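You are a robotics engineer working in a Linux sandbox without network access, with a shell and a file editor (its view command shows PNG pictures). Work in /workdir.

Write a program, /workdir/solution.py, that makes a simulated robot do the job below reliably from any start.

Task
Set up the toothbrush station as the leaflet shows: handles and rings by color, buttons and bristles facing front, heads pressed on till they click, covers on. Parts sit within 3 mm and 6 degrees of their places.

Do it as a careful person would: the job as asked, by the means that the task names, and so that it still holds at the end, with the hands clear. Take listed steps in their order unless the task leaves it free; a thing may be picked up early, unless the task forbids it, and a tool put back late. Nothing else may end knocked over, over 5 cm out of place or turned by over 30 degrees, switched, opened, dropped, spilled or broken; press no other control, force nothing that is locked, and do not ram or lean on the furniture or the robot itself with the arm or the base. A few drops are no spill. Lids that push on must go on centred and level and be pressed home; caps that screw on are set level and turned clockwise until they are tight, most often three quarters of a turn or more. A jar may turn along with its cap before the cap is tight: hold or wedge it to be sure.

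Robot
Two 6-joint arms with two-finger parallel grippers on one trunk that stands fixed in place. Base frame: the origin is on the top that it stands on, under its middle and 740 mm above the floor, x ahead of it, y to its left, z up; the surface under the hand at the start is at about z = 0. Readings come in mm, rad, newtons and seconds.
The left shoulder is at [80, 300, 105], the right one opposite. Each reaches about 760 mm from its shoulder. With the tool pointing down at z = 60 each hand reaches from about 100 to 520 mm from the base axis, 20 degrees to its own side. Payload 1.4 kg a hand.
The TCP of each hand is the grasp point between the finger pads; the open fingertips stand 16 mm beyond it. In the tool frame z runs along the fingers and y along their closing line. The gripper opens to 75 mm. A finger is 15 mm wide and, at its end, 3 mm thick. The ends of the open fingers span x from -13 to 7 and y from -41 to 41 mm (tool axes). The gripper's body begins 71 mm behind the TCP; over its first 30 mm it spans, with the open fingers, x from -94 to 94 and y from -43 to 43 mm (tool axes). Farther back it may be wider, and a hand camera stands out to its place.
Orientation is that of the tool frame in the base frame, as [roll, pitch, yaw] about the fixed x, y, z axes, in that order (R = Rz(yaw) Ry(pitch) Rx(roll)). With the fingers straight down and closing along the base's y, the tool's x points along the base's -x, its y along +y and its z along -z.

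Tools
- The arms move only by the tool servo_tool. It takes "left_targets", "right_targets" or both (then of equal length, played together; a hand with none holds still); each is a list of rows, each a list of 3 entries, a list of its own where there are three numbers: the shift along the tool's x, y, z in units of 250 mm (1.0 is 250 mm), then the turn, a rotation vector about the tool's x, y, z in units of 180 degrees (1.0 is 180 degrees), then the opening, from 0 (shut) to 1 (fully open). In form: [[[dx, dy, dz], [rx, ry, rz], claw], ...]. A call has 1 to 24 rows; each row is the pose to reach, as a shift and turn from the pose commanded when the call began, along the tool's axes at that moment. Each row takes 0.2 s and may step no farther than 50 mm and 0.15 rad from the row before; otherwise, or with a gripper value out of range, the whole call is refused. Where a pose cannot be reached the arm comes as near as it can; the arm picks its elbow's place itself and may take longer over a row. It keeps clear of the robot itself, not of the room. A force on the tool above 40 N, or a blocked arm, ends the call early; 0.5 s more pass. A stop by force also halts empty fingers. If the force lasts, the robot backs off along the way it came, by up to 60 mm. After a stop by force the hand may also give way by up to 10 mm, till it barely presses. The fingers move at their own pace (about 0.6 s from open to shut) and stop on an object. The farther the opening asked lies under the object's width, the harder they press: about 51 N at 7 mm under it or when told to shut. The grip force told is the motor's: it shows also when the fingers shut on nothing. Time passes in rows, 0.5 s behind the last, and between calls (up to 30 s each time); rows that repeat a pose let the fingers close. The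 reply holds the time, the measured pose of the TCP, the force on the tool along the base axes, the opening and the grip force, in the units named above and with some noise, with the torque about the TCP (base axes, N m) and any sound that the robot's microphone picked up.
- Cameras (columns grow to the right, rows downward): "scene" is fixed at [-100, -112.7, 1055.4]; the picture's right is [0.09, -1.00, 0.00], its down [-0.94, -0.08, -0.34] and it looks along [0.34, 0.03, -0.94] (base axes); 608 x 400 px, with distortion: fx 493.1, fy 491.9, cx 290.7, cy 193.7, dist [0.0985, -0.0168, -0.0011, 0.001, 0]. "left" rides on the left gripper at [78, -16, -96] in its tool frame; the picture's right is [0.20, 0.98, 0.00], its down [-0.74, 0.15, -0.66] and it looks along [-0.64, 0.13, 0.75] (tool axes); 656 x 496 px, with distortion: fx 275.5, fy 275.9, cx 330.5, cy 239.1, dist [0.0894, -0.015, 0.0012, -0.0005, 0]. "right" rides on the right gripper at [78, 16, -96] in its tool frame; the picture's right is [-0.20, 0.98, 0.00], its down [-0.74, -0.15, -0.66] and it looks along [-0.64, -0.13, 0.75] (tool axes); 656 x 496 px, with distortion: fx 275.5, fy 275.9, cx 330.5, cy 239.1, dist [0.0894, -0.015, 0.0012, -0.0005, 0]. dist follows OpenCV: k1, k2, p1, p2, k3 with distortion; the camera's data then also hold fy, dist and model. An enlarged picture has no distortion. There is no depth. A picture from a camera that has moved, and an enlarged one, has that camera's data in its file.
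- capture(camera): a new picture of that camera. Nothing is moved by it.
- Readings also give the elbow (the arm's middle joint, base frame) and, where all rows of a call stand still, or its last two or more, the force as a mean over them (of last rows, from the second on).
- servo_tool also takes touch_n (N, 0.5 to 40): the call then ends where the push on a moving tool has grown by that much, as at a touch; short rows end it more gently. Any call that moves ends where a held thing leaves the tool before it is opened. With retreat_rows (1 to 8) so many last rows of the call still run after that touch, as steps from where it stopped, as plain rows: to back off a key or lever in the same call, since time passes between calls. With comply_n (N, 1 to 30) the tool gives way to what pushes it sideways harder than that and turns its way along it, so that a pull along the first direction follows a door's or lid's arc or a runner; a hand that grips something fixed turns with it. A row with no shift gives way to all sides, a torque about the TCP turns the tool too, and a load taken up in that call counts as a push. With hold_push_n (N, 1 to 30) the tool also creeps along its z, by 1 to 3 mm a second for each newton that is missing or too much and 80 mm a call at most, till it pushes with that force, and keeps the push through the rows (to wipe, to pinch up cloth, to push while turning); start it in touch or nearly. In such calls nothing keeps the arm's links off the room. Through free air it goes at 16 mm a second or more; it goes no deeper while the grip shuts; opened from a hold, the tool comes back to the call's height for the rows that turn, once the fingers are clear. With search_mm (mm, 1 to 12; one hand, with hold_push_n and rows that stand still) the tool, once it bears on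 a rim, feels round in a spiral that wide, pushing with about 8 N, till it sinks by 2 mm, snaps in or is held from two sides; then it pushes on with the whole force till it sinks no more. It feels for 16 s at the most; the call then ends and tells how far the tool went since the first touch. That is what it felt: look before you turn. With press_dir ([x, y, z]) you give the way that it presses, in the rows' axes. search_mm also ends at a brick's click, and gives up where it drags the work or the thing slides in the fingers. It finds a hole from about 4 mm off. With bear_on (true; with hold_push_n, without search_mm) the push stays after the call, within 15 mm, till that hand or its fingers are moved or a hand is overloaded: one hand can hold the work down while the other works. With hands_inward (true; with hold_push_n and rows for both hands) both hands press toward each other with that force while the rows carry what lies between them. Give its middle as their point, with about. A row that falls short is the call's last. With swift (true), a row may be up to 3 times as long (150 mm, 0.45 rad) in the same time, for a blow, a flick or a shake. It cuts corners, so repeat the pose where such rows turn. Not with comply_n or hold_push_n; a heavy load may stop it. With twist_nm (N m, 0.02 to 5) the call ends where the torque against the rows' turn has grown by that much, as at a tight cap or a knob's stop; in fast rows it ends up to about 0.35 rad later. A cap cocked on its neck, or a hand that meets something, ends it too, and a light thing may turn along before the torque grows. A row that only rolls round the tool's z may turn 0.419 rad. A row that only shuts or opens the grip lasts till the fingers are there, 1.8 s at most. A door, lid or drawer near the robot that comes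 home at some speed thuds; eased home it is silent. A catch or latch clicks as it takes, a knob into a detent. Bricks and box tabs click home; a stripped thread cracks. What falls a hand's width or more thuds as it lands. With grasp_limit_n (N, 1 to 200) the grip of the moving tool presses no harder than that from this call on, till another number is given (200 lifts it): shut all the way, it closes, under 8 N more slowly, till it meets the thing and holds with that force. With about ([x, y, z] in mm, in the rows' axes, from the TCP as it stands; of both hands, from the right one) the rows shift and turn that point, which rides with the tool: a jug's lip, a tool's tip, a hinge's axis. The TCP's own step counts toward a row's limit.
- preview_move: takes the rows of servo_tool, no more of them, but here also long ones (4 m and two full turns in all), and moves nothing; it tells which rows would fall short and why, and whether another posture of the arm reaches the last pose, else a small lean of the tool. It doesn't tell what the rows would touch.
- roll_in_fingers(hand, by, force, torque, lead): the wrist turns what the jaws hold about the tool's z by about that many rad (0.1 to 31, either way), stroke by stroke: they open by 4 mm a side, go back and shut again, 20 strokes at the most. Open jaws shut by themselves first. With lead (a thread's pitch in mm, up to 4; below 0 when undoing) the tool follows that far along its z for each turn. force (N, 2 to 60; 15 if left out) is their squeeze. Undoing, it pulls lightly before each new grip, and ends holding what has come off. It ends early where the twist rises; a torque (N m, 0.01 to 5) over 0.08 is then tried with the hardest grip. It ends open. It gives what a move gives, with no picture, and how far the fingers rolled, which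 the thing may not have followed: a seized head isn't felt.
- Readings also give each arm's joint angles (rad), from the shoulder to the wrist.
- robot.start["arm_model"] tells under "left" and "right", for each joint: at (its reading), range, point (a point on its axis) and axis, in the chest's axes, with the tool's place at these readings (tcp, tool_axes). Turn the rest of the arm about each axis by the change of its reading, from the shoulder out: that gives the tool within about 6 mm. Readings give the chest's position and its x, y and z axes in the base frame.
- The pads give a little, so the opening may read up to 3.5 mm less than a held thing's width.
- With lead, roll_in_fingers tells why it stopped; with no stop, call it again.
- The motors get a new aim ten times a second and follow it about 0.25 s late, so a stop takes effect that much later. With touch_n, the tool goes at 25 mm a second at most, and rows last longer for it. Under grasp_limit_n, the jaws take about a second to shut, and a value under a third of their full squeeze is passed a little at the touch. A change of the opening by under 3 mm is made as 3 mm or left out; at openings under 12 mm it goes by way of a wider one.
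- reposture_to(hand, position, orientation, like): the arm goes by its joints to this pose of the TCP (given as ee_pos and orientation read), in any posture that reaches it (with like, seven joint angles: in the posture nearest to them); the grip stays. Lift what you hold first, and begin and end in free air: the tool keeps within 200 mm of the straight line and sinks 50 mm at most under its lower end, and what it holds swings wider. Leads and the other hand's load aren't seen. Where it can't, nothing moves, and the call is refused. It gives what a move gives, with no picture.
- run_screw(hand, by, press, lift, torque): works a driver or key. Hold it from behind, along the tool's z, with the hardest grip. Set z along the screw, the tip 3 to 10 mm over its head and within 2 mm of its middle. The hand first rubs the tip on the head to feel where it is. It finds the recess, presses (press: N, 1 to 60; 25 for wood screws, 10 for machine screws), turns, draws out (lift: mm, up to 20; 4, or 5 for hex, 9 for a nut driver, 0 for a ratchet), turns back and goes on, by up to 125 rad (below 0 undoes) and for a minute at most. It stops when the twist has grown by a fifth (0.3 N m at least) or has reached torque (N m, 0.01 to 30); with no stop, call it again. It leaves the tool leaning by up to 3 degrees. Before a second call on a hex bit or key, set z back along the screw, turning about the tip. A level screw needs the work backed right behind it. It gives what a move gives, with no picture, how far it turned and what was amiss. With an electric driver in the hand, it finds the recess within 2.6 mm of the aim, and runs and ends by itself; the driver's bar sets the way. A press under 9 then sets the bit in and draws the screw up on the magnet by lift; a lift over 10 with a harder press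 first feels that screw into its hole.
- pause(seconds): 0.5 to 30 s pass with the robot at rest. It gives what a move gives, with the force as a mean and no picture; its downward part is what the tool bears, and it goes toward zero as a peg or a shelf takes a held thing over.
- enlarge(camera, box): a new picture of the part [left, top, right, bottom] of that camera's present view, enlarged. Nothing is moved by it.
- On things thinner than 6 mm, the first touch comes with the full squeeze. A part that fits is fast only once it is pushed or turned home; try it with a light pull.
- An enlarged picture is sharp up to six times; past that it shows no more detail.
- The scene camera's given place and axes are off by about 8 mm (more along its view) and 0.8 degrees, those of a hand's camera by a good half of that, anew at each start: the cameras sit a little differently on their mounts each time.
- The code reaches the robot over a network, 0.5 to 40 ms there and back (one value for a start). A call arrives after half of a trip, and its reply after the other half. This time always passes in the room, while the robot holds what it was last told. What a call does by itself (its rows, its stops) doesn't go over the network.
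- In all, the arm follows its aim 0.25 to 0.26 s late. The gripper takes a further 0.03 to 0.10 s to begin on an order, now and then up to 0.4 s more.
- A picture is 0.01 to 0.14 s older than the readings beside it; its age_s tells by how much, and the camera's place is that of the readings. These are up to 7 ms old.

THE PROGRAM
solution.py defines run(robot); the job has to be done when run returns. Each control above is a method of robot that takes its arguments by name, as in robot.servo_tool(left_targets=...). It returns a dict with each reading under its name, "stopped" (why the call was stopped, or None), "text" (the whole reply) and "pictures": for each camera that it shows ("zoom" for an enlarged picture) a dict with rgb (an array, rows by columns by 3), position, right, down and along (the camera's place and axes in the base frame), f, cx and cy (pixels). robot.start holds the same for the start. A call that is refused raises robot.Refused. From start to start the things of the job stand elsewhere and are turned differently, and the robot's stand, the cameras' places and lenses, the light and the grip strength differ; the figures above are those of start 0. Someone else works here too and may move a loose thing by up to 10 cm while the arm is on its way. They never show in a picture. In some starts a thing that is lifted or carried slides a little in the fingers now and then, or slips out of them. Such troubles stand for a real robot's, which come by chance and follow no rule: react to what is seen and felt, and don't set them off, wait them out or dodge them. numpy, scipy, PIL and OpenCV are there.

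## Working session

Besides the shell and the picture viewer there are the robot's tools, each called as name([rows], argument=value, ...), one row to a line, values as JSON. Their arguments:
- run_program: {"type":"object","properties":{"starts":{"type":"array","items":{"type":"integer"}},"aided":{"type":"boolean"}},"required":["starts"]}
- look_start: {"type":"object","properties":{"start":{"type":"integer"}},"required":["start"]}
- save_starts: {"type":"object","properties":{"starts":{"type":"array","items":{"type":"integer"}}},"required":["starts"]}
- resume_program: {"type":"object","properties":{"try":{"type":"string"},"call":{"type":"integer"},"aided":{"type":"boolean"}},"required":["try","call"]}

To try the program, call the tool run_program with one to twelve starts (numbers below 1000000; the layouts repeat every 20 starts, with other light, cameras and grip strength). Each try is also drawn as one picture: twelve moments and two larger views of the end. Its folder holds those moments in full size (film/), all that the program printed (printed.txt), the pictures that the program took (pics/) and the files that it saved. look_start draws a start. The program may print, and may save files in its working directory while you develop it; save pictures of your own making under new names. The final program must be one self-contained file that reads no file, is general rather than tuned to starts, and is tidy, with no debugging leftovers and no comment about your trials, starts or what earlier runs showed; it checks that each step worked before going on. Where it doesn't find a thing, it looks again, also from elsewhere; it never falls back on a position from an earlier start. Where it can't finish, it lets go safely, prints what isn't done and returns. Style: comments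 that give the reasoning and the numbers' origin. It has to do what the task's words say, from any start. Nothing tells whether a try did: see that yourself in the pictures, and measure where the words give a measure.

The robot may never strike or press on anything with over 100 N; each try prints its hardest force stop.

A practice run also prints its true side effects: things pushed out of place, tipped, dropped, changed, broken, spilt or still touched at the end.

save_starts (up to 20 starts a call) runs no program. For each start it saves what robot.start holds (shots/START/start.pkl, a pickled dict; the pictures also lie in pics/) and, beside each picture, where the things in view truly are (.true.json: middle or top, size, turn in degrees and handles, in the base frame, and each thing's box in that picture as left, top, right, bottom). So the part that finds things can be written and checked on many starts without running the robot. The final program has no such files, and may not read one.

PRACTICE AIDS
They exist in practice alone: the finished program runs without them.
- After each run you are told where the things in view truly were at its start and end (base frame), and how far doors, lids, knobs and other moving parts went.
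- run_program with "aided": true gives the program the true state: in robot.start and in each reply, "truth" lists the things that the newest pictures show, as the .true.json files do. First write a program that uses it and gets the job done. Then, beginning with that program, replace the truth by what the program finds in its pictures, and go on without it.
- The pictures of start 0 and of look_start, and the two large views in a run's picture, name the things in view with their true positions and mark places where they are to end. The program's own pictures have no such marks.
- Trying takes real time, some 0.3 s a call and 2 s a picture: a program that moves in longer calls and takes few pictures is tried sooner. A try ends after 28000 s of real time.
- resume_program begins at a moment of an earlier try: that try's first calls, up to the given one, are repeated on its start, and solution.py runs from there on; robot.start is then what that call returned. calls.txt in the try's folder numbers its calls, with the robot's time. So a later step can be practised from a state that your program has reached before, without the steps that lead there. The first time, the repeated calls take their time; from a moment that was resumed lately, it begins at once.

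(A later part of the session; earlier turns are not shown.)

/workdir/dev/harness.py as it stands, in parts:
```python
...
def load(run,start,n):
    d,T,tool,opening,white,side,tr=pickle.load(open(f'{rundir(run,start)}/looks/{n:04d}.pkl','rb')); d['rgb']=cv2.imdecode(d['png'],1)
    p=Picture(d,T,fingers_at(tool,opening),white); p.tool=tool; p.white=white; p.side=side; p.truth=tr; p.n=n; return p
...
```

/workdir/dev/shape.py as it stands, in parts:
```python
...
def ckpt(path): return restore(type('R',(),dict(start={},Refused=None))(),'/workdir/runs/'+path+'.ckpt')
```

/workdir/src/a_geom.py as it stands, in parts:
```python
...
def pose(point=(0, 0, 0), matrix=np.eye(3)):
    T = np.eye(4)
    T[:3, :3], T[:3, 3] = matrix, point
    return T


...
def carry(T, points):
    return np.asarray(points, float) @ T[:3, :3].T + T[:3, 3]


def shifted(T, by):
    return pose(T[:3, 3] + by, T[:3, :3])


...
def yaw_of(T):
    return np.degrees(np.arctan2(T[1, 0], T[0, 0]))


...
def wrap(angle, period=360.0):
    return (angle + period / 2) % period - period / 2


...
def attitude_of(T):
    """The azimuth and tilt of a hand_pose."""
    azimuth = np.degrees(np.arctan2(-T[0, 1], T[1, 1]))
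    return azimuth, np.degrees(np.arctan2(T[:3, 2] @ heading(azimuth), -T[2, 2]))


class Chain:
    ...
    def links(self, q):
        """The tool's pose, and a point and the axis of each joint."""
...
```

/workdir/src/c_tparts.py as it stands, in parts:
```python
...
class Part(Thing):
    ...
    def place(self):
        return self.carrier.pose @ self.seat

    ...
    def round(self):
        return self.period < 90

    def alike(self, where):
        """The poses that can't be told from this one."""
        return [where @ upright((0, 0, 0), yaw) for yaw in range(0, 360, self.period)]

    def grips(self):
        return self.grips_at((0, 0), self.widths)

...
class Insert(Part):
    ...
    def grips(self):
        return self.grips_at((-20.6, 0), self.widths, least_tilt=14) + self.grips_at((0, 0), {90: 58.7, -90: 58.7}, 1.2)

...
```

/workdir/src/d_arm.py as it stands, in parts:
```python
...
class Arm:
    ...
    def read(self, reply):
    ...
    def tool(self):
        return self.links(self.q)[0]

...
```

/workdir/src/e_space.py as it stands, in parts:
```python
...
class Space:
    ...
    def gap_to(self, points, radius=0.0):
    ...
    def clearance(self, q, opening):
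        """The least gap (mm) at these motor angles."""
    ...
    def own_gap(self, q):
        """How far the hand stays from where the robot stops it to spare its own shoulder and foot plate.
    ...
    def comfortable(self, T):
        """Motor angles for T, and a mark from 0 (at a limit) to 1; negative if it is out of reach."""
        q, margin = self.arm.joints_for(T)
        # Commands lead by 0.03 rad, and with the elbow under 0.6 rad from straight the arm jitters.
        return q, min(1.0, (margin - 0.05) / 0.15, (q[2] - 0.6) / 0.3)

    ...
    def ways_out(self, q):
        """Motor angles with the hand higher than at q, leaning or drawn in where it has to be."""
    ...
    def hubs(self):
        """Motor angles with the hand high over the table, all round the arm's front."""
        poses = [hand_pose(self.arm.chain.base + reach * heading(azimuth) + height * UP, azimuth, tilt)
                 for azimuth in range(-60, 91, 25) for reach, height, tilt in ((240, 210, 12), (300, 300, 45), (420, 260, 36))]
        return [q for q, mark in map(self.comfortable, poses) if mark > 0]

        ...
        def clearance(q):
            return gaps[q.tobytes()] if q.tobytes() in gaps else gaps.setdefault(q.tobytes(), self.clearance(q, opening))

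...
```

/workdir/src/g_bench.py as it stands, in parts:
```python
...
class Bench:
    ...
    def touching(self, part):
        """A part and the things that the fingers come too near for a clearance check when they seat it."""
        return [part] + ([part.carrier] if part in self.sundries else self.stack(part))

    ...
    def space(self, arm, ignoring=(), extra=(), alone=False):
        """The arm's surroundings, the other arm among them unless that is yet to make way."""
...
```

```bash
cd /workdir; cat > /tmp/t3.py <<'EOF'
exec(open('/workdir/dev/env.py').read())
os.chdir('/tmp')
def why(sp,q,opening):
    arm=sp.arm; tool,joints,_=arm.links(q)
    local=np.vstack([FINGER_SKIN[s]+[0,s*opening/2,0] for s in(-1,1)]+[PALM_SKIN[arm.side]])
    pts=carry(tool,np.vstack([local,sp.load])); links=np.vstack([np.linspace(joints[2],joints[3],6),joints[4:]])
    return 'things %.0f links %.0f own %.0f camz %.0f'%(sp.gap_to(pts),sp.gap_to(links,42),sp.own_gap(q)+4,carry(tool,CAMERAS[arm.side].middle)[2]-40)
print('start 3'); b=ckpt('029_start3/p14'); part=b.covers[3]; print(part.pose[:3,3],yaw_of(part.pose)); sp=b.space(b.left,[part],alone=True)
for az in (-26,64,-116):
  for tilt in (-26,-14,-2,10,22):
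    g=[g for g in part.grips() if abs(attitude_of(g.pose)[1]-tilt)<1]
    T=min([a@x.pose for x in g for a in part.alike(part.pose)],key=lambda T:abs(wrap(attitude_of(T)[0]-az)))
    q,m=sp.comfortable(T); q2,m2=sp.comfortable(shifted(T,45*UP)); print(np.round(attitude_of(T)),q,round(m,1),round(m2,1),why(sp,q,30),'|',why(sp,q2,30))
print('start 2'); b=ckpt('029_start2/p11'); part=b.covers[0]; print(part.place[:3,3]); sp=b.space(b.left,b.touching(part),alone=True)
for g in part.grips():
    if attitude_of(g.pose)[1]>29:
      for a in part.alike(part.place):
        T=a@g.pose
        if abs(wrap(attitude_of(T)[0]+50))<70:
          q,m=sp.comfortable(T); q2,m2=sp.comfortable(shifted(T,46*UP)); print(np.round(attitude_of(T)),round(g.cost,1),q,round(m,1),q2,round(m2,1),why(sp,q,30))
print('start 5'); b=ckpt('029_start5/p15'); arm=b.right; arm.correction=np.eye(4); sp=b.space(arm); print(arm.q,arm.tool[:3,3],attitude_of(arm.tool),why(sp,arm.q,75),len(sp.ways_out(arm.q)))
for q in sp.ways_out(arm.q)+sp.hubs()[:6]: print(q,[round(sp.clearance(x,75)) for x in np.linspace(arm.q,q,10)])
EOF
python3 /tmp/t3.py 2>&1 | cut -c1-200
```

```text
start 3
[236.99 296.46   4.71] -25.73288186616741
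[-26. -26.] [ 0.19  0.33  2.01  1.28  1.69 -0.21] 1.0 0.2 things 1 links 25 own 81 camz 128 | things 25 links 25 own 87 camz 173
[-26. -14.] [ 0.16  0.13  2.15  1.14  1.64 -0.26] 1.0 1.0 things -0 links 25 own 52 camz 117 | things 25 links 25 own 80 camz 162
[-26.  -2.] [ 0.12 -0.07  2.29  1.    1.59 -0.31] 1.0 1.0 things -1 links 25 own 23 camz 100 | things 25 links 25 own 52 camz 145
[-26.  10.] [ 0.06 -0.29  2.44  0.88  1.51 -0.37] 1.0 1.0 things -1 links 25 own -4 camz 80 | things 17 links 25 own 23 camz 125
[-26.  22.] [-0.04 -0.52  2.58  0.78  1.4  -0.44] 1.0 1.0 things -1 links 25 own -22 camz 55 | things 7 links 25 own -4 camz 100
[ 64. -26.] [-0.42  0.18  2.2   1.16  1.29  0.66] 1.0 0.9 things -67 links -56 own 65 camz 128 | things -56 links -17 own 65 camz 173
[ 64. -14.] [-0.34 -0.    2.29  1.08  1.4   0.78] 1.0 1.0 things -53 links -35 own 60 camz 117 | things -32 links 1 own 61 camz 162
[64. -2.] [-0.22 -0.16  2.37  1.    1.55  0.92] 1.0 1.0 things -41 links -11 own 55 camz 100 | things -17 links 13 own 56 camz 145
[64. 10.] [-0.06 -0.3   2.44  0.96  1.73  1.07] 1.0 1.0 things -24 links 17 own 49 camz 80 | things -0 links 21 own 49 camz 125
[64. 22.] [ 0.15 -0.38  2.49  0.96  1.94  1.26] 1.0 1.0 things -3 links 25 own 42 camz 55 | things 15 links 25 own 43 camz 100
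[-116.  -26.] [ 0.73 -0.22  2.57  0.97  2.01 -1.25] 1.0 1.0 things 3 links 25 own 20 camz 128 | things 25 links 25 own 20 camz 173
[-116.  -14.] [ 0.55 -0.33  2.55  1.    1.82 -1.46] 1.0 1.0 things 1 links 25 own 20 camz 117 | things 25 links 25 own 20 camz 162
[-116.   -2.] [ 0.33 -0.36  2.51  1.04  1.61 -1.67] 1.0 1.0 things -16 links 25 own 21 camz 100 | things 10 links 25 own 21 camz 145
[-116.   10.] [ 0.11 -0.31  2.45  1.11  1.41 -1.9 ] 0.7 0.7 things -38 links 25 own 23 camz 80 | things -11 links 25 own 24 camz 125
[-116.   22.] [-0.09 -0.19  2.37  1.22  1.25 -2.13] -0.8 -0.8 things -66 links 14 own 28 camz 55 | things -34 links 25 own 29 camz 100
start 2
[ 319.68 -146.42  173.67]
[-92.  30.] 0.1 [ 0.98  0.97  0.12  1.59  1.24 -0.54] -7.0 [ 0.98  0.9   0.12  1.65  1.24 -0.54] -7.0 things 25 links 25 own 301 camz 193
[-92.  34.] 0.0 [ 0.97  0.94  0.16  1.52  1.2  -0.54] -7.0 [ 0.97  0.89  0.12  1.61  1.2  -0.54] -7.0 things 25 links 25 own 308 camz 192
[-92.  38.] 0.1 [ 0.95  0.74  0.55  1.27  1.16 -0.53] -0.2 [ 0.95  0.89  0.12  1.56  1.16 -0.53] -7.0 things 25 links 25 own 310 camz 187
[-92.  42.] 0.3 [ 0.94  0.61  0.81  1.08  1.11 -0.52] 0.7 [ 0.94  0.86  0.15  1.48  1.11 -0.52] -7.0 things 25 links 25 own 304 camz 177
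[-92.  46.] 0.4 [ 0.92  0.52  1.    0.93  1.07 -0.5 ] 1.0 [ 0.92  0.65  0.57  1.21  1.07 -0.5 ] -0.1 things 25 links 25 own 298 camz 167
[-2. 30.] 1.1 [1.12 0.99 0.12 1.75 1.99 1.04] -7.0 [1.12 0.93 0.12 1.81 1.99 1.04] -7.0 things 9 links 25 own 348 camz 178
[-2. 34.] 1.0 [1.15 0.99 0.12 1.72 2.06 1.05] -7.0 [1.15 0.93 0.12 1.79 2.06 1.05] -7.0 things 8 links 25 own 350 camz 173
[-2. 38.] 1.1 [1.17 0.99 0.12 1.7  2.13 1.05] -7.0 [1.17 0.93 0.12 1.76 2.13 1.05] -7.0 things 8 links 25 own 354 camz 168
[-2. 42.] 1.3 [1.19 0.99 0.12 1.67 2.19 1.05] -7.0 [1.19 0.93 0.12 1.73 2.19 1.05] -7.0 things 4 links 25 own 357 camz 163
[-2. 46.] 1.4 [1.21 0.93 0.25 1.57 2.26 1.05] -7.0 [1.21 0.93 0.12 1.7  2.26 1.05] -7.0 things 4 links 25 own 362 camz 159
start 5
[ 2.15 -0.45  1.61  1.25  2.3   0.69] [  7.96 -64.3  312.66] (np.float64(72.01934641206304), np.float64(56.25860942597137)) things 20 links 25 own 179 camz 254 0
[-1.06 -0.08  1.55  1.48  1.59  0.06] [20, 5, -8, 25, 25, 25, 25, 25, 25, 25]
[-1.06 -0.25  1.47  1.15  1.59  0.06] [20, 8, 0, 25, 25, 25, 25, 25, 25, 25]
[-1.06  0.29  1.02  1.22  1.59  0.06] [20, -3, -17, 12, 25, 25, 25, 25, 25, 25]
[-0.63 -0.08  1.55  1.48  1.59  0.06] [20, -3, -12, -3, 25, 25, 25, 25, 25, 25]
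[-0.63 -0.25  1.47  1.15  1.59  0.06] [20, 0, -4, 8, 25, 25, 25, 25, 25, 25]
[-0.63  0.29  1.02  1.22  1.59  0.06] [20, -13, -21, -15, 25, 25, 25, 25, 25, 25]
```

```bash
cd /workdir; grep -h -B1 "isn't where it was" runs/029_start{1,2,6,7,11,13}/log.txt | grep examine | sed -E 's/ +/ /g' | cut -c1-150; python3 - <<'EOF'
import json,glob
seen={}
for s in range(20):
  for f in glob.glob(f'/workdir/shots/{s}/pics/*.true.json'):
    for t in json.load(open(f))['things']:
        if not any(k in t['name'] for k in('handle','ring','cover','head','station','insert','tumbler','paste','floss')): seen.setdefault(t['name'],set()).add((s,*map(int,t['centre']),*map(int,t.get('size',[]))))
for k,v in seen.items(): print(k,sorted(v)[:6])
EOF
```

```text
 examine head of the pink brush [356.92 216.34 3.37] -57.9 1.3 moved [-0.1 0.29 -0.46] [ 0.42 1.19 31.85] 0.6 True 475
 examine head of the pink brush [355.7 155.78 2.62] -76.1 0.3 moved [ 0.5 0.17 -0.84] [-0.03 0.05 14.35] 0.55 True 484
 examine head of the green brush [334.61 126.64 0.76] -76.2 0.3 moved [-1.61 0.29 -3.35] [ 0.37 -0.06 -7.71] 0.6 True 645
 examine head of the green brush [337.81 6.24 1.6 ] -73.0 0.1 moved [ 0.45 -0. -1.01] [-0.14 -0.21 14.99] 0.52 True 681
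 examine cover of the pink brush [217.52 331.05 4.94] -86.6 0.8 moved [-0.85 -2.42 -0.28] [0. 0.07 0.86] 0.24 True 552
 examine head of the blue brush [337.42 289.59 1.26] -71.6 1.1 moved [ 1.25 0.58 -2.86] [ 0.6 -1.09 17.36] 0.54 True 387
 examine head of the orange brush [337.8 290.39 0.55] -103.6 1.0 moved [ 1.85 0.67 -2.91] [ 0.37 -0.91 -15.27] 0.57 True 503
 examine green ring [246.59 296.78 7.15] -5.5 0.2 moved [-8.3 5.65 1.13] [-0.02 -0.15 0.3 ] 0.23 True 498
 examine head of the orange brush [324.73 215.5 3.55] -117.4 0.5 moved [-4.58 8.25 -0.45] [-0.47 0.23 2.61] 0.13 True 917
 examine head of the blue brush [306.55 319.4 3.96] -89.6 1.3 moved [ 2.04 0.49 -3.33] [ 0.23 -1.4 0.85] 0.56 True 413
 examine cover of the blue brush [190.34 379.93 11.46] -93.2 1.3 moved [3.02 1.06 1.18] [-0.01 0.18 -2.02] 0.33 True 570
 examine cover of the pink brush [208.75 376.44 7.87] -93.2 0.1 moved [ 3.62 -0.17 0.13] [ 0.13 0.07 -5.41] 0.3 True 783
 examine tumbler [260.65 -78.61 0.16] -77.2 0.6 moved [-1.04 -1.67 0.38] [ 0.11 -0.17 0.15] 0.55 True 1085
```

```bash
cd /workdir; wc -l src/*.py; cat src/a_geom.py src/b_vision.py src/c_shapes.py
```

```text
   144 src/a_geom.py
   327 src/b_vision.py
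    51 src/c_shapes.py
   188 src/c_tparts.py
   258 src/d_arm.py
   165 src/e_space.py
    77 src/f_calibrate.py
   177 src/g_bench.py
   152 src/g_find.py
   144 src/h_station.py
   430 src/i_moves.py
    90 src/j_job.py
  2203 total
import collections
import contextlib
import copy
import itertools

import cv2
import numpy as np
from scipy.optimize import least_squares
from scipy.sparse.csgraph import dijkstra
from scipy.spatial import ConvexHull
from scipy.spatial.transform import Rotation

# ----------------------------------------------------------------------------------------------
# Geometry. Poses are 4 x 4 matrices, lengths are mm, and angles with a name of their own
# (azimuth, tilt, yaw) are degrees.
# ----------------------------------------------------------------------------------------------
UP = np.array([0.0, 0.0, 1.0])


def rot(vector):
    """The rotation matrix of a rotation vector."""
    return cv2.Rodrigues(np.asarray(vector, float))[0]


def rotvec(matrix):
    return Rotation.from_matrix(matrix).as_rotvec()


def pose(point=(0, 0, 0), matrix=np.eye(3)):
    T = np.eye(4)
    T[:3, :3], T[:3, 3] = matrix, point
    return T


def upright(point, yaw=0.0):
    return pose(point, rot(UP * np.radians(yaw)))


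def inverse(T):
    return np.linalg.inv(T)


def carry(T, points):
    return np.asarray(points, float) @ T[:3, :3].T + T[:3, 3]


def shifted(T, by):
    return pose(T[:3, 3] + by, T[:3, :3])


def blend(A, B, share):
    turn = rotvec(A[:3, :3].T @ B[:3, :3])
    return pose(A[:3, 3] + share * (B[:3, 3] - A[:3, 3]), A[:3, :3] @ rot(share * turn))


def gap(A, B):
    """Distance (mm) and angle (rad) between two poses."""
    return np.linalg.norm(B[:3, 3] - A[:3, 3]), np.linalg.norm(rotvec(A[:3, :3].T @ B[:3, :3]))


def yaw_of(T):
    return np.degrees(np.arctan2(T[1, 0], T[0, 0]))


def lean_of(T):
    return np.degrees(np.arccos(np.clip(T[2, 2], -1, 1)))


def wrap(angle, period=360.0):
    return (angle + period / 2) % period - period / 2


def unit(v):
    return v / (np.linalg.norm(v, axis=-1, keepdims=True) + 1e-12)


def heading(azimuth):
    return np.array([np.cos(np.radians(azimuth)), np.sin(np.radians(azimuth)), 0.0])


def hand_pose(point, azimuth, tilt):
    """Fingers tilted from straight down toward azimuth, closing line level, camera behind."""
    return pose(point, rot(UP * np.radians(azimuth)) @ rot([0, -np.radians(tilt), 0]) @ np.diag([-1.0, 1, -1]))


def attitude_of(T):
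    """The azimuth and tilt of a hand_pose."""
    azimuth = np.degrees(np.arctan2(-T[0, 1], T[1, 1]))
    return azimuth, np.degrees(np.arctan2(T[:3, 2] @ heading(azimuth), -T[2, 2]))


class Chain:
    """An arm's six moving joints, from robot.start["arm_model"]."""
    MOVING = [0, 1, 3, 4, 5, 6]

    def __init__(self, model, chest):
        self.home = np.array(model["at"])[self.MOVING]
        self.limits = np.array(model["range"])[self.MOVING]
        self.points = np.array(model["point"])[self.MOVING] + chest
        self.axes = unit(np.array(model["axis"], float)[self.MOVING])
        self.tool = pose(np.array(model["tcp"]) + chest,
                         Rotation.from_matrix(np.array(model["tool_axes"]).T).as_matrix())
        self.base = self.points[0] * [1, 1, 0]

    def links(self, q):
        """The tool's pose, and a point and the axis of each joint."""
        R, t = np.eye(3), np.zeros(3)
        points, axes = np.empty((6, 3)), np.empty((6, 3))
        for j in range(6):
            points[j], axes[j] = R @ self.points[j] + t, R @ self.axes[j]
            turn = rot(axes[j] * (q[j] - self.home[j]))
            R, t = turn @ R, turn @ (t - points[j]) + points[j]
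        return pose(t, R) @ self.tool, points, axes

    def forward(self, q):
        return self.links(q)[0]

    def guess(self, T):
        """Joint angles near those of T: the shoulder faces it and the wrist rolls to its azimuth."""
        facing = np.arctan2(T[1, 3] - self.base[1], T[0, 3] - self.base[0])
        roll = np.radians(wrap(attitude_of(T)[0] - np.degrees(facing)))
        return self.home + [facing * self.axes[0, 2], 0, 0.3, -0.3, 0, roll * self.axes[5, 2]]

    def solve(self, T, q=None):
        """The joint angles for T and how far (rad) they stay inside their ranges, -1 if out of reach."""
        q = self.guess(T) if q is None else q.copy()
        for _ in range(25):
            now, points, axes = self.links(q)
            # 200 mm, about the hand's length, makes turns comparable with shifts.
            error = np.r_[T[:3, 3] - now[:3, 3], 200 * cv2.Rodrigues(T[:3, :3] @ now[:3, :3].T)[0].ravel()]
            if np.abs(error).max() < 0.02:
                return q, min((q - self.limits[:, 0]).min(), (self.limits[:, 1] - q).min())
            J = np.hstack([np.cross(axes, now[:3, 3] - points), 200 * axes]).T
            step = np.linalg.solve(J.T @ J + 10 * np.eye(6), J.T @ error)
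            q += step * min(1.0, 0.5 / np.abs(step).max())
        return q, -1.0


class Trouble(Exception):
    """A step can't go on as planned."""


class Lost(Trouble):
    """A part has to be looked for."""


# ----------------------------------------------------------------------------------------------
# Seeing. A thing is a set of convex pieces, and its pose is found by laying their outlines on
# the edges in pictures.
# ----------------------------------------------------------------------------------------------
# Hue (middle, half width; degrees) and the range of saturation of each paint.
# Thin printed lines blur into their white ground, so their ranges are wider.
PAINTS = {
    "blue": (220, 16, 0.48, 1.1), "pink": (348, 22, 0.18, 0.68), "green": (122, 36, 0.30, 1.1),
    "orange": (20, 12, 0.68, 1.1), "sky": (196, 12, 0.13, 0.62), "tuft": (200, 14, 0.42, 1.1),
    "teal": (177, 16, 0.42, 1.1), "purple": (275, 26, 0.33, 1.1), "yellow": (41, 10, 0.62, 1.1),
    "red": (359, 12, 0.60, 1.1), "dull sky": (165, 48, 0.07, 0.62), "white": (0, 999, -1.0, 0.36),
    "blue print": (222, 28, 0.17, 1.1), "pink print": (345, 28, 0.11, 1.1),
    "green print": (122, 48, 0.14, 1.1), "orange print": (22, 15, 0.36, 1.1),
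}


def ramp(x, width):
    return np.clip(x / width + 0.5, 0, 1)


def likeness(rgb, paint, fade=1.0):
    """How well colours (0 to 1, last axis r, g, b) match a paint, which may have faded, from 0 to 1."""
    if paint == "black":
        return ramp(0.25 - rgb.max(-1), 0.2)
    hsv = cv2.cvtColor(rgb.reshape(-1, 1, 3), cv2.COLOR_RGB2HSV).reshape(rgb.shape)
    hue, width, low, high = PAINTS[paint]
    return (ramp(width - np.abs(wrap(hsv[..., 0] - hue)), 8) * ramp(hsv[..., 1] - low * fade, 0.1)
            * ramp(high - hsv[..., 1], 0.1) * ramp(hsv[..., 2] - 0.06, 0.06))


class Piece:
    """A convex solid, or a flat patch seen from the side of its normal.

    The paint lies inside the outline, or outside it for a hole. Without paint it only hides."""

    def __init__(self, corners, paint=None, normal=None, hole=False):
        self.corners, self.paint, self.normal, self.hole = np.asarray(corners, float), paint, normal, hole
        self.planes = None
        if normal is None:
            self.planes = np.unique(ConvexHull(self.corners).equations.round(4), axis=0)
        self.middle = (self.corners.min(0) + self.corners.max(0)) / 2
        self.radius = np.linalg.norm(self.corners - self.middle, axis=1).max()
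        self.width = np.median(np.ptp(self.corners, axis=0))

    def hides(self, eye, points):
        """Which lines of sight from the eye to the points pass through the solid."""
        start = self.planes[:, :3] @ eye + self.planes[:, 3]
        slope = (points - eye) @ self.planes[:, :3].T
        cut = -start / np.where(np.abs(slope) < 1e-9, 1e-9, slope)
        enters = np.where(slope < 0, cut, 0).max(1)
        return enters < np.where(slope < 0, 1, cut).min(1, initial=1) - 0.002


def cube(middle, half):
    return middle + half * np.array(list(itertools.product((-1, 1), repeat=3)))


def circle(radius, height, at=(0, 0), count=48):
    angle = np.linspace(0, 2 * np.pi, count, endpoint=False)
    return np.c_[at[0] + radius * np.cos(angle), at[1] + radius * np.sin(angle), np.full(count, height)]


def lathe(*profile, at=(0, 0), count=48):
    """The corners of a round body with the given (height, diameter) pairs."""
    return np.vstack([circle(diameter / 2, height, at, count) for height, diameter in profile])


def slab(size, heights, radius=0.0, at=(0, 0)):
    """The corners of a box with rounded upright edges."""
    rim = circle(radius + 1e-3, 0, count=16) @ rot(UP * 1e-3).T
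    rim[:, :2] += np.sign(rim[:, :2]) * (np.array(size) / 2 - radius) + at
    return np.vstack([rim + UP * height for height in heights])


class Thing:
    def __init__(self, pieces, where):
        self.pieces, self.pose = pieces, where
        self.height = max(piece.corners[:, 2].max() for piece in pieces)

    def on_top(self, points):
        """Which points lie on its top face. Seen aslant, that mirrors the room and loses its paint."""
        return carry(inverse(self.pose), points)[:, 2] > self.height - 1


class Picture:
    def __init__(self, shot, camera, hand=(), white=1.0):
        """camera is the camera's true pose, hand lists the things that ride in front of it, and
        white is the colour in which it shows white."""
        self.pose, self.hand = camera, list(hand)
        self.levels = [np.asarray(shot["rgb"], np.float32) / np.float32(255 * white)]
        self.size = np.array(self.levels[0].shape[1::-1])
        self.focal = np.array([shot["f"], shot.get("fy", shot["f"])])
        self.middle, self.lens = np.array([shot["cx"], shot["cy"]]), shot.get("dist")
        self.maps = {}

    @property
    def eye(self):
        return self.pose[:3, 3]

    def pixels(self, local):
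        """Projects points given in the camera's frame."""
        x, y = np.moveaxis(local[..., :2] / np.maximum(local[..., 2:], 1.0), -1, 0)
        if self.lens is not None:
            k1, k2, p1, p2 = self.lens[:4]
            r2 = np.minimum(x * x + y * y, 3.0)  # past the picture's corners the polynomial folds back
            gain = 1 + k1 * r2 + k2 * r2 * r2
            x, y = (x * gain + 2 * p1 * x * y + p2 * (r2 + 2 * x * x),
                    y * gain + p1 * (r2 + 2 * y * y) + 2 * p2 * x * y)
        return np.stack([x, y], -1) * self.focal + self.middle

    def project(self, points):
        return self.pixels(carry(inverse(self.pose), points))

    def shows(self, pixels, margin=2):
        return ((pixels > margin) & (pixels < self.size - 1 - margin)).all(-1)

    def sample(self, pixels, stride=1.0):
        """Colours at the pixels, smoothed to suit samples that lie stride pixels apart."""
        level = int(np.clip(np.log2(max(stride, 1.0)) + 0.3, 0, 4))
        while len(self.levels) <= level:
            self.levels.append(cv2.pyrDown(self.levels[-1]))
        flat = (pixels / 2 ** level).astype(np.float32).reshape(len(pixels), -1, 2)
        colours = cv2.remap(self.levels[level], flat, None, cv2.INTER_LINEAR, borderMode=cv2.BORDER_REPLICATE)
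        return colours.reshape(pixels.shape[:-1] + (3,))

    def painted(self, pixels, paint):
        """The likeness to a paint at the pixels; NaN outside the picture."""
        if paint not in self.maps:
            self.maps[paint] = likeness(cv2.GaussianBlur(self.levels[0], (0, 0), 0.8), paint)
        u = np.clip(np.rint(pixels), 0, self.size - 1).astype(int)
        return np.where(self.shows(pixels, 0), self.maps[paint][u[..., 1], u[..., 0]], np.nan)

    def spots(self, paint, diameter, heights, around, reach, hole=0.0, capped=False):
        """Where an upright round thing of that paint and size may stand, as (score, place), best first.

        The paint has to fill the thing's outline, or its near wall if something else caps it, and to
        be missing just outside."""
        radius, pitch = diameter / 2, max(2.0, diameter / 14)
        steps = np.arange(-reach, reach + pitch, pitch)
        grid = np.stack(np.meshgrid(around[0] + steps, around[1] + steps, [0.0]), -1)[:, :, 0]
        away = unit((grid - self.eye) * [1, 1, 0])[..., None, :]
        levels = np.linspace(heights[0], heights[1], 7)[1:-1]
        inside = [[x * radius, y * radius * capped, z] for x, y in ((-0.6, -0.8), (0, -1), (0.6, -0.8)) for z in levels]
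        outside = [[side * (radius + 3), 0, z] for side in (-1, 1) for z in levels]
        outside += [[0, -radius - 4, heights[0]], [0, radius + 4, heights[1]]] * 2
        if hole:
            inside = circle((diameter + hole) / 4, heights[1], count=12)
            outside += [[0, 0, heights[1]]] * (4 if heights[0] == heights[1] else 0)
        means = []
        for probe in map(np.array, (inside, outside)):
            points = grid[..., None, :] + probe[:, :1] * np.cross(away, UP) + probe[:, 1:2] * away + probe[:, 2:] * UP
            values = self.painted(self.project(points), paint)
            means.append(np.nansum(values, -1) / np.maximum(np.isfinite(values).sum(-1), 0.7 * len(probe)))
        score = cv2.GaussianBlur(means[0] * (1 - means[1]) ** 2, (0, 0), 0.8)
        width = int(diameter / pitch) | 1
        peaks = np.argwhere((score == cv2.dilate(score, np.ones((width, width)))) & (score > 0.2))
        found = []
        for i, j in sorted(peaks, key=lambda peak: -score[tuple(peak)]):
            if all(np.linalg.norm(grid[i, j] - place) > radius for _, place in found):
                found.append((score[i, j], grid[i, j]))
        return found

    def patches(self, paint, height, around, reach):
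        """The patches of a paint, laid on a level plane: (middle, yaw of the long side, length, width),
        the largest first."""
        steps = np.arange(-reach, reach, 1.5)
        grid = np.stack(np.meshgrid(around[0] + steps, around[1] + steps, [height]), -1)[:, :, 0]
        mask = (np.nan_to_num(self.painted(self.project(grid), paint)) > 0.5).astype(np.uint8)
        mask = cv2.morphologyEx(mask, cv2.MORPH_OPEN, np.ones((2, 2), np.uint8))
        outlines = cv2.findContours(mask, cv2.RETR_EXTERNAL, cv2.CHAIN_APPROX_SIMPLE)[0]
        for outline in sorted(outlines, key=cv2.contourArea, reverse=True):
            middle, size, angle = cv2.minAreaRect(outline)
            yield (np.r_[around[:2] + 1.5 * np.array(middle) - reach, 0], angle + 90 * (size[0] < size[1]),
                   1.5 * max(size), 1.5 * min(size))

    def hidden(self, points, things, but=None):
        covered = np.zeros(len(points), bool)
        for thing in list(things) + self.hand:
            back = inverse(thing.pose)
            eye, local = carry(back, self.eye), carry(back, points)
            solids = [piece for piece in thing.pieces if piece.planes is not None and (thing, piece) != but]
            if solids and len(points):
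                middles = np.array([piece.middle for piece in solids]) - eye
                misses = (middles ** 2).sum(1) - (unit(local - eye) @ middles.T).max(0) ** 2
                for piece, miss in zip(solids, misses):
                    if miss < piece.radius ** 2:
                        covered |= piece.hides(eye, local)
        return covered

    def outline(self, thing, piece, others=()):
        """Visible points on a piece's outline (base frame), and its outward normals in the picture."""
        to_camera = inverse(self.pose) @ thing.pose
        local = carry(to_camera, piece.corners)
        averted = piece.normal is not None and (to_camera[:3, :3] @ piece.normal) @ unit(local[0]) > -0.12
        if averted or local[:, 2].min() < 10:
            return np.zeros((0, 3)), np.zeros((0, 2))
        ring = local[cv2.convexHull((1000 * local[:, :2] / local[:, 2:]).astype(np.float32),
                                    returnPoints=False)[:, 0]]
        ring = np.vstack([ring, ring[:1]])
        # Samples are spread by the length that the outline has across the line of sight.
        run = np.r_[0, np.cumsum(np.linalg.norm(np.diff(unit(ring), axis=0), axis=1))]
        count = int(np.clip(run[-1] * self.focal[0] / 3, 16, 600))
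        spots = (np.arange(count) + 0.5) / count * run[-1]
        here, ahead = (np.stack([np.interp(spots + extra, run, ring[:, i]) for i in range(3)], 1)
                       for extra in (0, 1e-4))
        pixels = self.pixels(here)
        along = unit(self.pixels(ahead) - pixels)
        points = carry(self.pose, here)
        keep = self.shows(pixels, 3)
        keep &= np.arange(count) % (keep.sum() // 130 + 1) == 0
        keep[keep] = ~self.hidden(points[keep], [thing] + [t for t in others if t is not thing], (thing, piece))
        return points[keep], np.c_[along[:, 1], -along[:, 0]][keep] * (-1 if piece.hole else 1)

    def edges(self, points, normals, paint, reach, glossy=0.0):
        """Searches reach mm to both sides of the points for the edge of the paint, or of a glossy face.

        Returns the edges' pixels and a weight from 0 (none found) to 1."""
        pixels = self.project(points)
        scale = self.focal[0] / np.median(carry(inverse(self.pose), points)[:, 2])
        stride = max(0.6, reach * scale / 12)
        steps = np.arange(-17, 18) * stride
        line = pixels[:, None] + steps[:, None] * normals[:, None]
        side = max(stride, 1.2) * np.c_[normals[:, 1], -normals[:, 0]][:, None]
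        colours = sum(self.sample(line + k * side, stride) for k in (-1, 0, 1)) / 3
        # Square roots keep a step in the shade as telling as one in the light.
        roots = np.sqrt(colours)
        change = roots[:, 2:] - roots[:, :-2]
        tint = change - change.mean(-1, keepdims=True)
        contrast = np.linalg.norm(change + 1.5 * tint, axis=-1)[:, 3:-3]
        match = likeness(colours, paint)
        inner, outer = np.maximum(match[:, :-8], match[:, 1:-7]), match[:, 8:]
        # A glossy rim is pale and a shaded one has no colour left: paint 2 mm farther in, or darkness, counts too.
        deep = likeness(self.sample(line[:, 4:-4] - 2 * scale * normals[:, None], stride), paint, 0.3)
        dark = ramp(0.1 - colours[:, 1:-7].max(-1), 0.06)
        inner = np.maximum(np.maximum(inner, 0.7 * deep), np.maximum(0.4 * dark, 0.5 * np.reshape(glossy, (-1, 1))))
        score = contrast * inner * (1 - (0.3 if paint in ("white", "black") else 0.7) * outer)
        score *= self.shows(line[:, 4:-4], 1) * np.exp(-0.5 * (steps[4:-4] / max(reach * scale, 2.0)) ** 2)
        peak = (contrast[:, 1:-1] >= contrast[:, :-2]) & (contrast[:, 1:-1] > contrast[:, 2:])
        best = (score[:, 1:-1] * peak).argmax(1)
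        rows = np.arange(len(points))
        a, b, c = (contrast[rows, best + i] for i in range(3))
        offset = steps[5:-5][best] + stride * np.clip(0.5 * (c - a) / (2 * b - a - c + 1e-9), -0.5, 0.5)
        weight = np.clip((score[:, 1:-1] * peak)[rows, best] / (0.02 * min(stride, 1.5)) - 0.7, 0, 1)
        return pixels + offset[:, None] * normals, weight

    def support(self, thing, others=(), paints=None, sheen=True):
        """The share of the thing's visible outline that lies on a fitting edge, and its sample count."""
        found = []
        for piece in thing.pieces:
            if piece.paint and (paints is None or piece.paint in paints):
                points, normals = self.outline(thing, piece, others)
                if len(points):
                    pixels, weight = self.edges(points, normals, piece.paint, 1.0, sheen * thing.on_top(points))
                    allowed = 1.0 + 0.3 * self.focal[0] / np.linalg.norm(points - self.eye, axis=1)
                    found += list(weight * (np.linalg.norm(pixels - self.project(points), axis=1) < allowed))
        return (float(np.mean(found)) if len(found) >= 10 else 0.0), len(found)


class Freedom:
    """Lets things or pictures move together in a fit, about a pivot, with these standard
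    deviations along (mm) and round (degrees) the axes."""

    def __init__(self, members, shift, turn, pivot=None, axes=np.eye(3)):
        self.members, self.axes = members if isinstance(members, list) else [members], axes
        self.spread = np.r_[np.ones(3) * shift, np.ones(3) * np.radians(turn)]
        self.pivot = np.array(self.members[0].pose[:3, 3] if pivot is None else pivot)
        self.moved = np.zeros(6)

    def move(self, step):
        pivot = self.pivot + self.axes @ step[:3]
        motion = pose(pivot, rot(self.axes @ step[3:])) @ pose(-self.pivot)
        for member in self.members:
            member.pose = motion @ member.pose
        self.pivot = pivot
        self.moved += step


def fit(sights, freedoms, reaches=(5, 3, 1.5, 0.8), others=()):
    """Moves the freedoms till the things of the (picture, thing) pairs lie on their edges.

    Each round searches a shorter reach (mm). Returns each freedom's remaining standard deviations."""
    things = list({id(t): t for t in [thing for _, thing in sights] + list(others)}.values())
    spread = np.concatenate([freedom.spread for freedom in freedoms])
    size = len(spread)
    information = np.diag(spread ** -2)
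    for reach in reaches:
        rows, misses, weights, swells = [], [], [], []
        for picture, thing in sights:
            for piece in thing.pieces:
                # A search that is wider than a piece would mistake it for its neighbours.
                usable = piece.paint and piece.width > 1.5 * reach
                points, normals = picture.outline(thing, piece, things) if usable else ((), ())
                if not len(points):
                    continue
                found, weight = picture.edges(points, normals, piece.paint, reach, thing.on_top(points))
                pixels = picture.project(points)
                slope = np.stack([((picture.project(points + 0.01 * axis) - pixels) * normals).sum(1) / 0.01
                                  for axis in np.eye(3)], 1)
                scale = np.linalg.norm(slope, axis=1)
                slope /= scale[:, None]
                row = np.zeros((len(points), size))
                for i, freedom in enumerate(freedoms):
                    sign = sum((m is thing) - (m is picture) for m in freedom.members)
                    row[:, 6 * i:6 * i + 6] = sign * np.c_[slope @ freedom.axes,
                                                           np.cross(points - freedom.pivot, slope) @ freedom.axes]
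                rows.append(row)
                misses.append(((found - pixels) * normals).sum(1) / scale)
                # Neighbouring samples err alike, so each counts as if it were a pixel and 0.25 mm off.
                weights.append(weight / (0.25 + 1.0 / scale) ** 2)
                swells.append(np.full(len(points), len(swells)))
        if not rows:
            continue
        # Blur and facets make each outline a little fatter or thinner: one more unknown per piece.
        A = np.hstack([np.vstack(rows), np.eye(len(swells))[np.concatenate(swells)]])
        miss, weight = np.concatenate(misses), np.concatenate(weights)
        prior = np.r_[spread, np.full(len(swells), 0.06)] ** -2
        moved = np.r_[np.concatenate([freedom.moved for freedom in freedoms]), np.zeros(len(swells))]
        step = np.zeros(len(prior))
        for tolerance in reach * np.array([0.8, 0.5, 0.3, 0.2, 0.2]):
            trust = weight / (1 + ((miss - A @ step) / tolerance) ** 2) ** 2
            information = A.T @ (A * trust[:, None]) + np.diag(prior)
            step = np.linalg.solve(information, A.T @ (trust * miss) - prior * moved)
        for i, freedom in enumerate(freedoms):
            freedom.move(step[6 * i:6 * i + 6])
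    return np.sqrt(np.diag(np.linalg.inv(information))[:size]).reshape(-1, 6) * np.repeat([1, 180 / np.pi], 3)


# ----------------------------------------------------------------------------------------------
# The things, as measured in enlarged pictures. Each has its origin under its middle, z up, and
# its front toward -y.
# ----------------------------------------------------------------------------------------------
COLOURS = ["blue", "pink", "green", "orange"]  # the leaflet's order, left to right from the front
BAR_TOP = 36.0
SOCKETS = {colour: np.array([(i - 1.5) * 64, 38.0, BAR_TOP]) for i, colour in enumerate(COLOURS)}
FRONT = np.array([0.0, -1.0, 0.0])
STATION = [Piece(circle(radius, BAR_TOP, SOCKETS[colour]), colour + " print", UP, hole)
           for colour in COLOURS for radius, hole in ((19.9, False), (14.5, True))]
STATION += [Piece(slab((260, 56), (0, BAR_TOP - 0.5), at=(0, 38))), Piece(slab((270, 140), (0, 12)))]
STATION += [Piece(slab(size, (12, 17), at=at)) for size, at in  # the fence round the insert's place
            (((184, 3.5), (0, 2.7)), ((184, 3.5), (0, -61.9)), ((3.5, 68), (-90.3, -29.6)), ((3.5, 68), (90.3, -29.6)))]


def finger_section(z, far, thick, side):
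    return [[x, side * y, z] for x in (far, 7.0) for y in (0.0, thick)]


# A finger in the tool's frame, shut: a slim tip whose outline is traced, and the wedge behind it.
FINGERS = {side: [Piece(finger_section(16, -5, 2.6, side) + finger_section(-10, -24, 7.0, side), "black"),
                  Piece(finger_section(-10, -24, 7.0, side) + finger_section(-66, -88, 28, side))]
           for side in (-1, 1)}


def fingers_at(tool, opening):
    return [Thing(FINGERS[side], tool @ pose([0, side * opening / 2, 0])) for side in (-1, 1)]


# The rest of the hand: the fingers' rail, the motor, and the camera on its stalk.
PALM = [Piece(slab((112, 104), (-112, -68), at=(-44, 0))), Piece(lathe((-200, 76), (-112, 76), at=(-44, 0), count=12)),
        Piece(slab((70, 50), (-135, -105), at=(40, 0)))]
CAMERAS = {side: Piece(slab((36, 36), (-18, 18)) @ rot([0, 0.7, 0]) + [94, y, -106])
           for side, y in (("left", -19), ("right", 19))}
FINGERTIP = np.array([7.0, 0.0, 16.0])  # the corner that is lowest when the hand leans forward
ROW_MIDDLE = np.array([0.0, 38.0, BAR_TOP])

# The brush tray, with its origin in the middle of the row of handles.
TRAY_FLOOR = 4.0
COLLARS = [np.array([x, 0.0, TRAY_FLOOR]) for x in (-90, -30, 30, 90)]
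TRAY = [Piece(lathe((0, 35), (24, 35), at=collar, count=12)) for collar in COLLARS]
TRAY += [Piece(lathe((0, 6), (17, 6), at=(collar[0], -64), count=6)) for collar in COLLARS]  # the heads' pegs
TRAY += [Piece(slab(size, (0, 16), at=at)) for size, at in (((250, 5), (0, 35)), ((250, 5), (0, -211)),
                                                            ((5, 250), (-123, -88)), ((5, 250), (123, -88)))]


def zone(xs, ys, height, lean=0.0):
    """A block to keep out of, whose near face may lean away by lean mm for each mm of height."""
    return Thing([Piece([[x + lean * z, y, z] for x in xs for y in ys for z in (0, height)])], np.eye(4))
```

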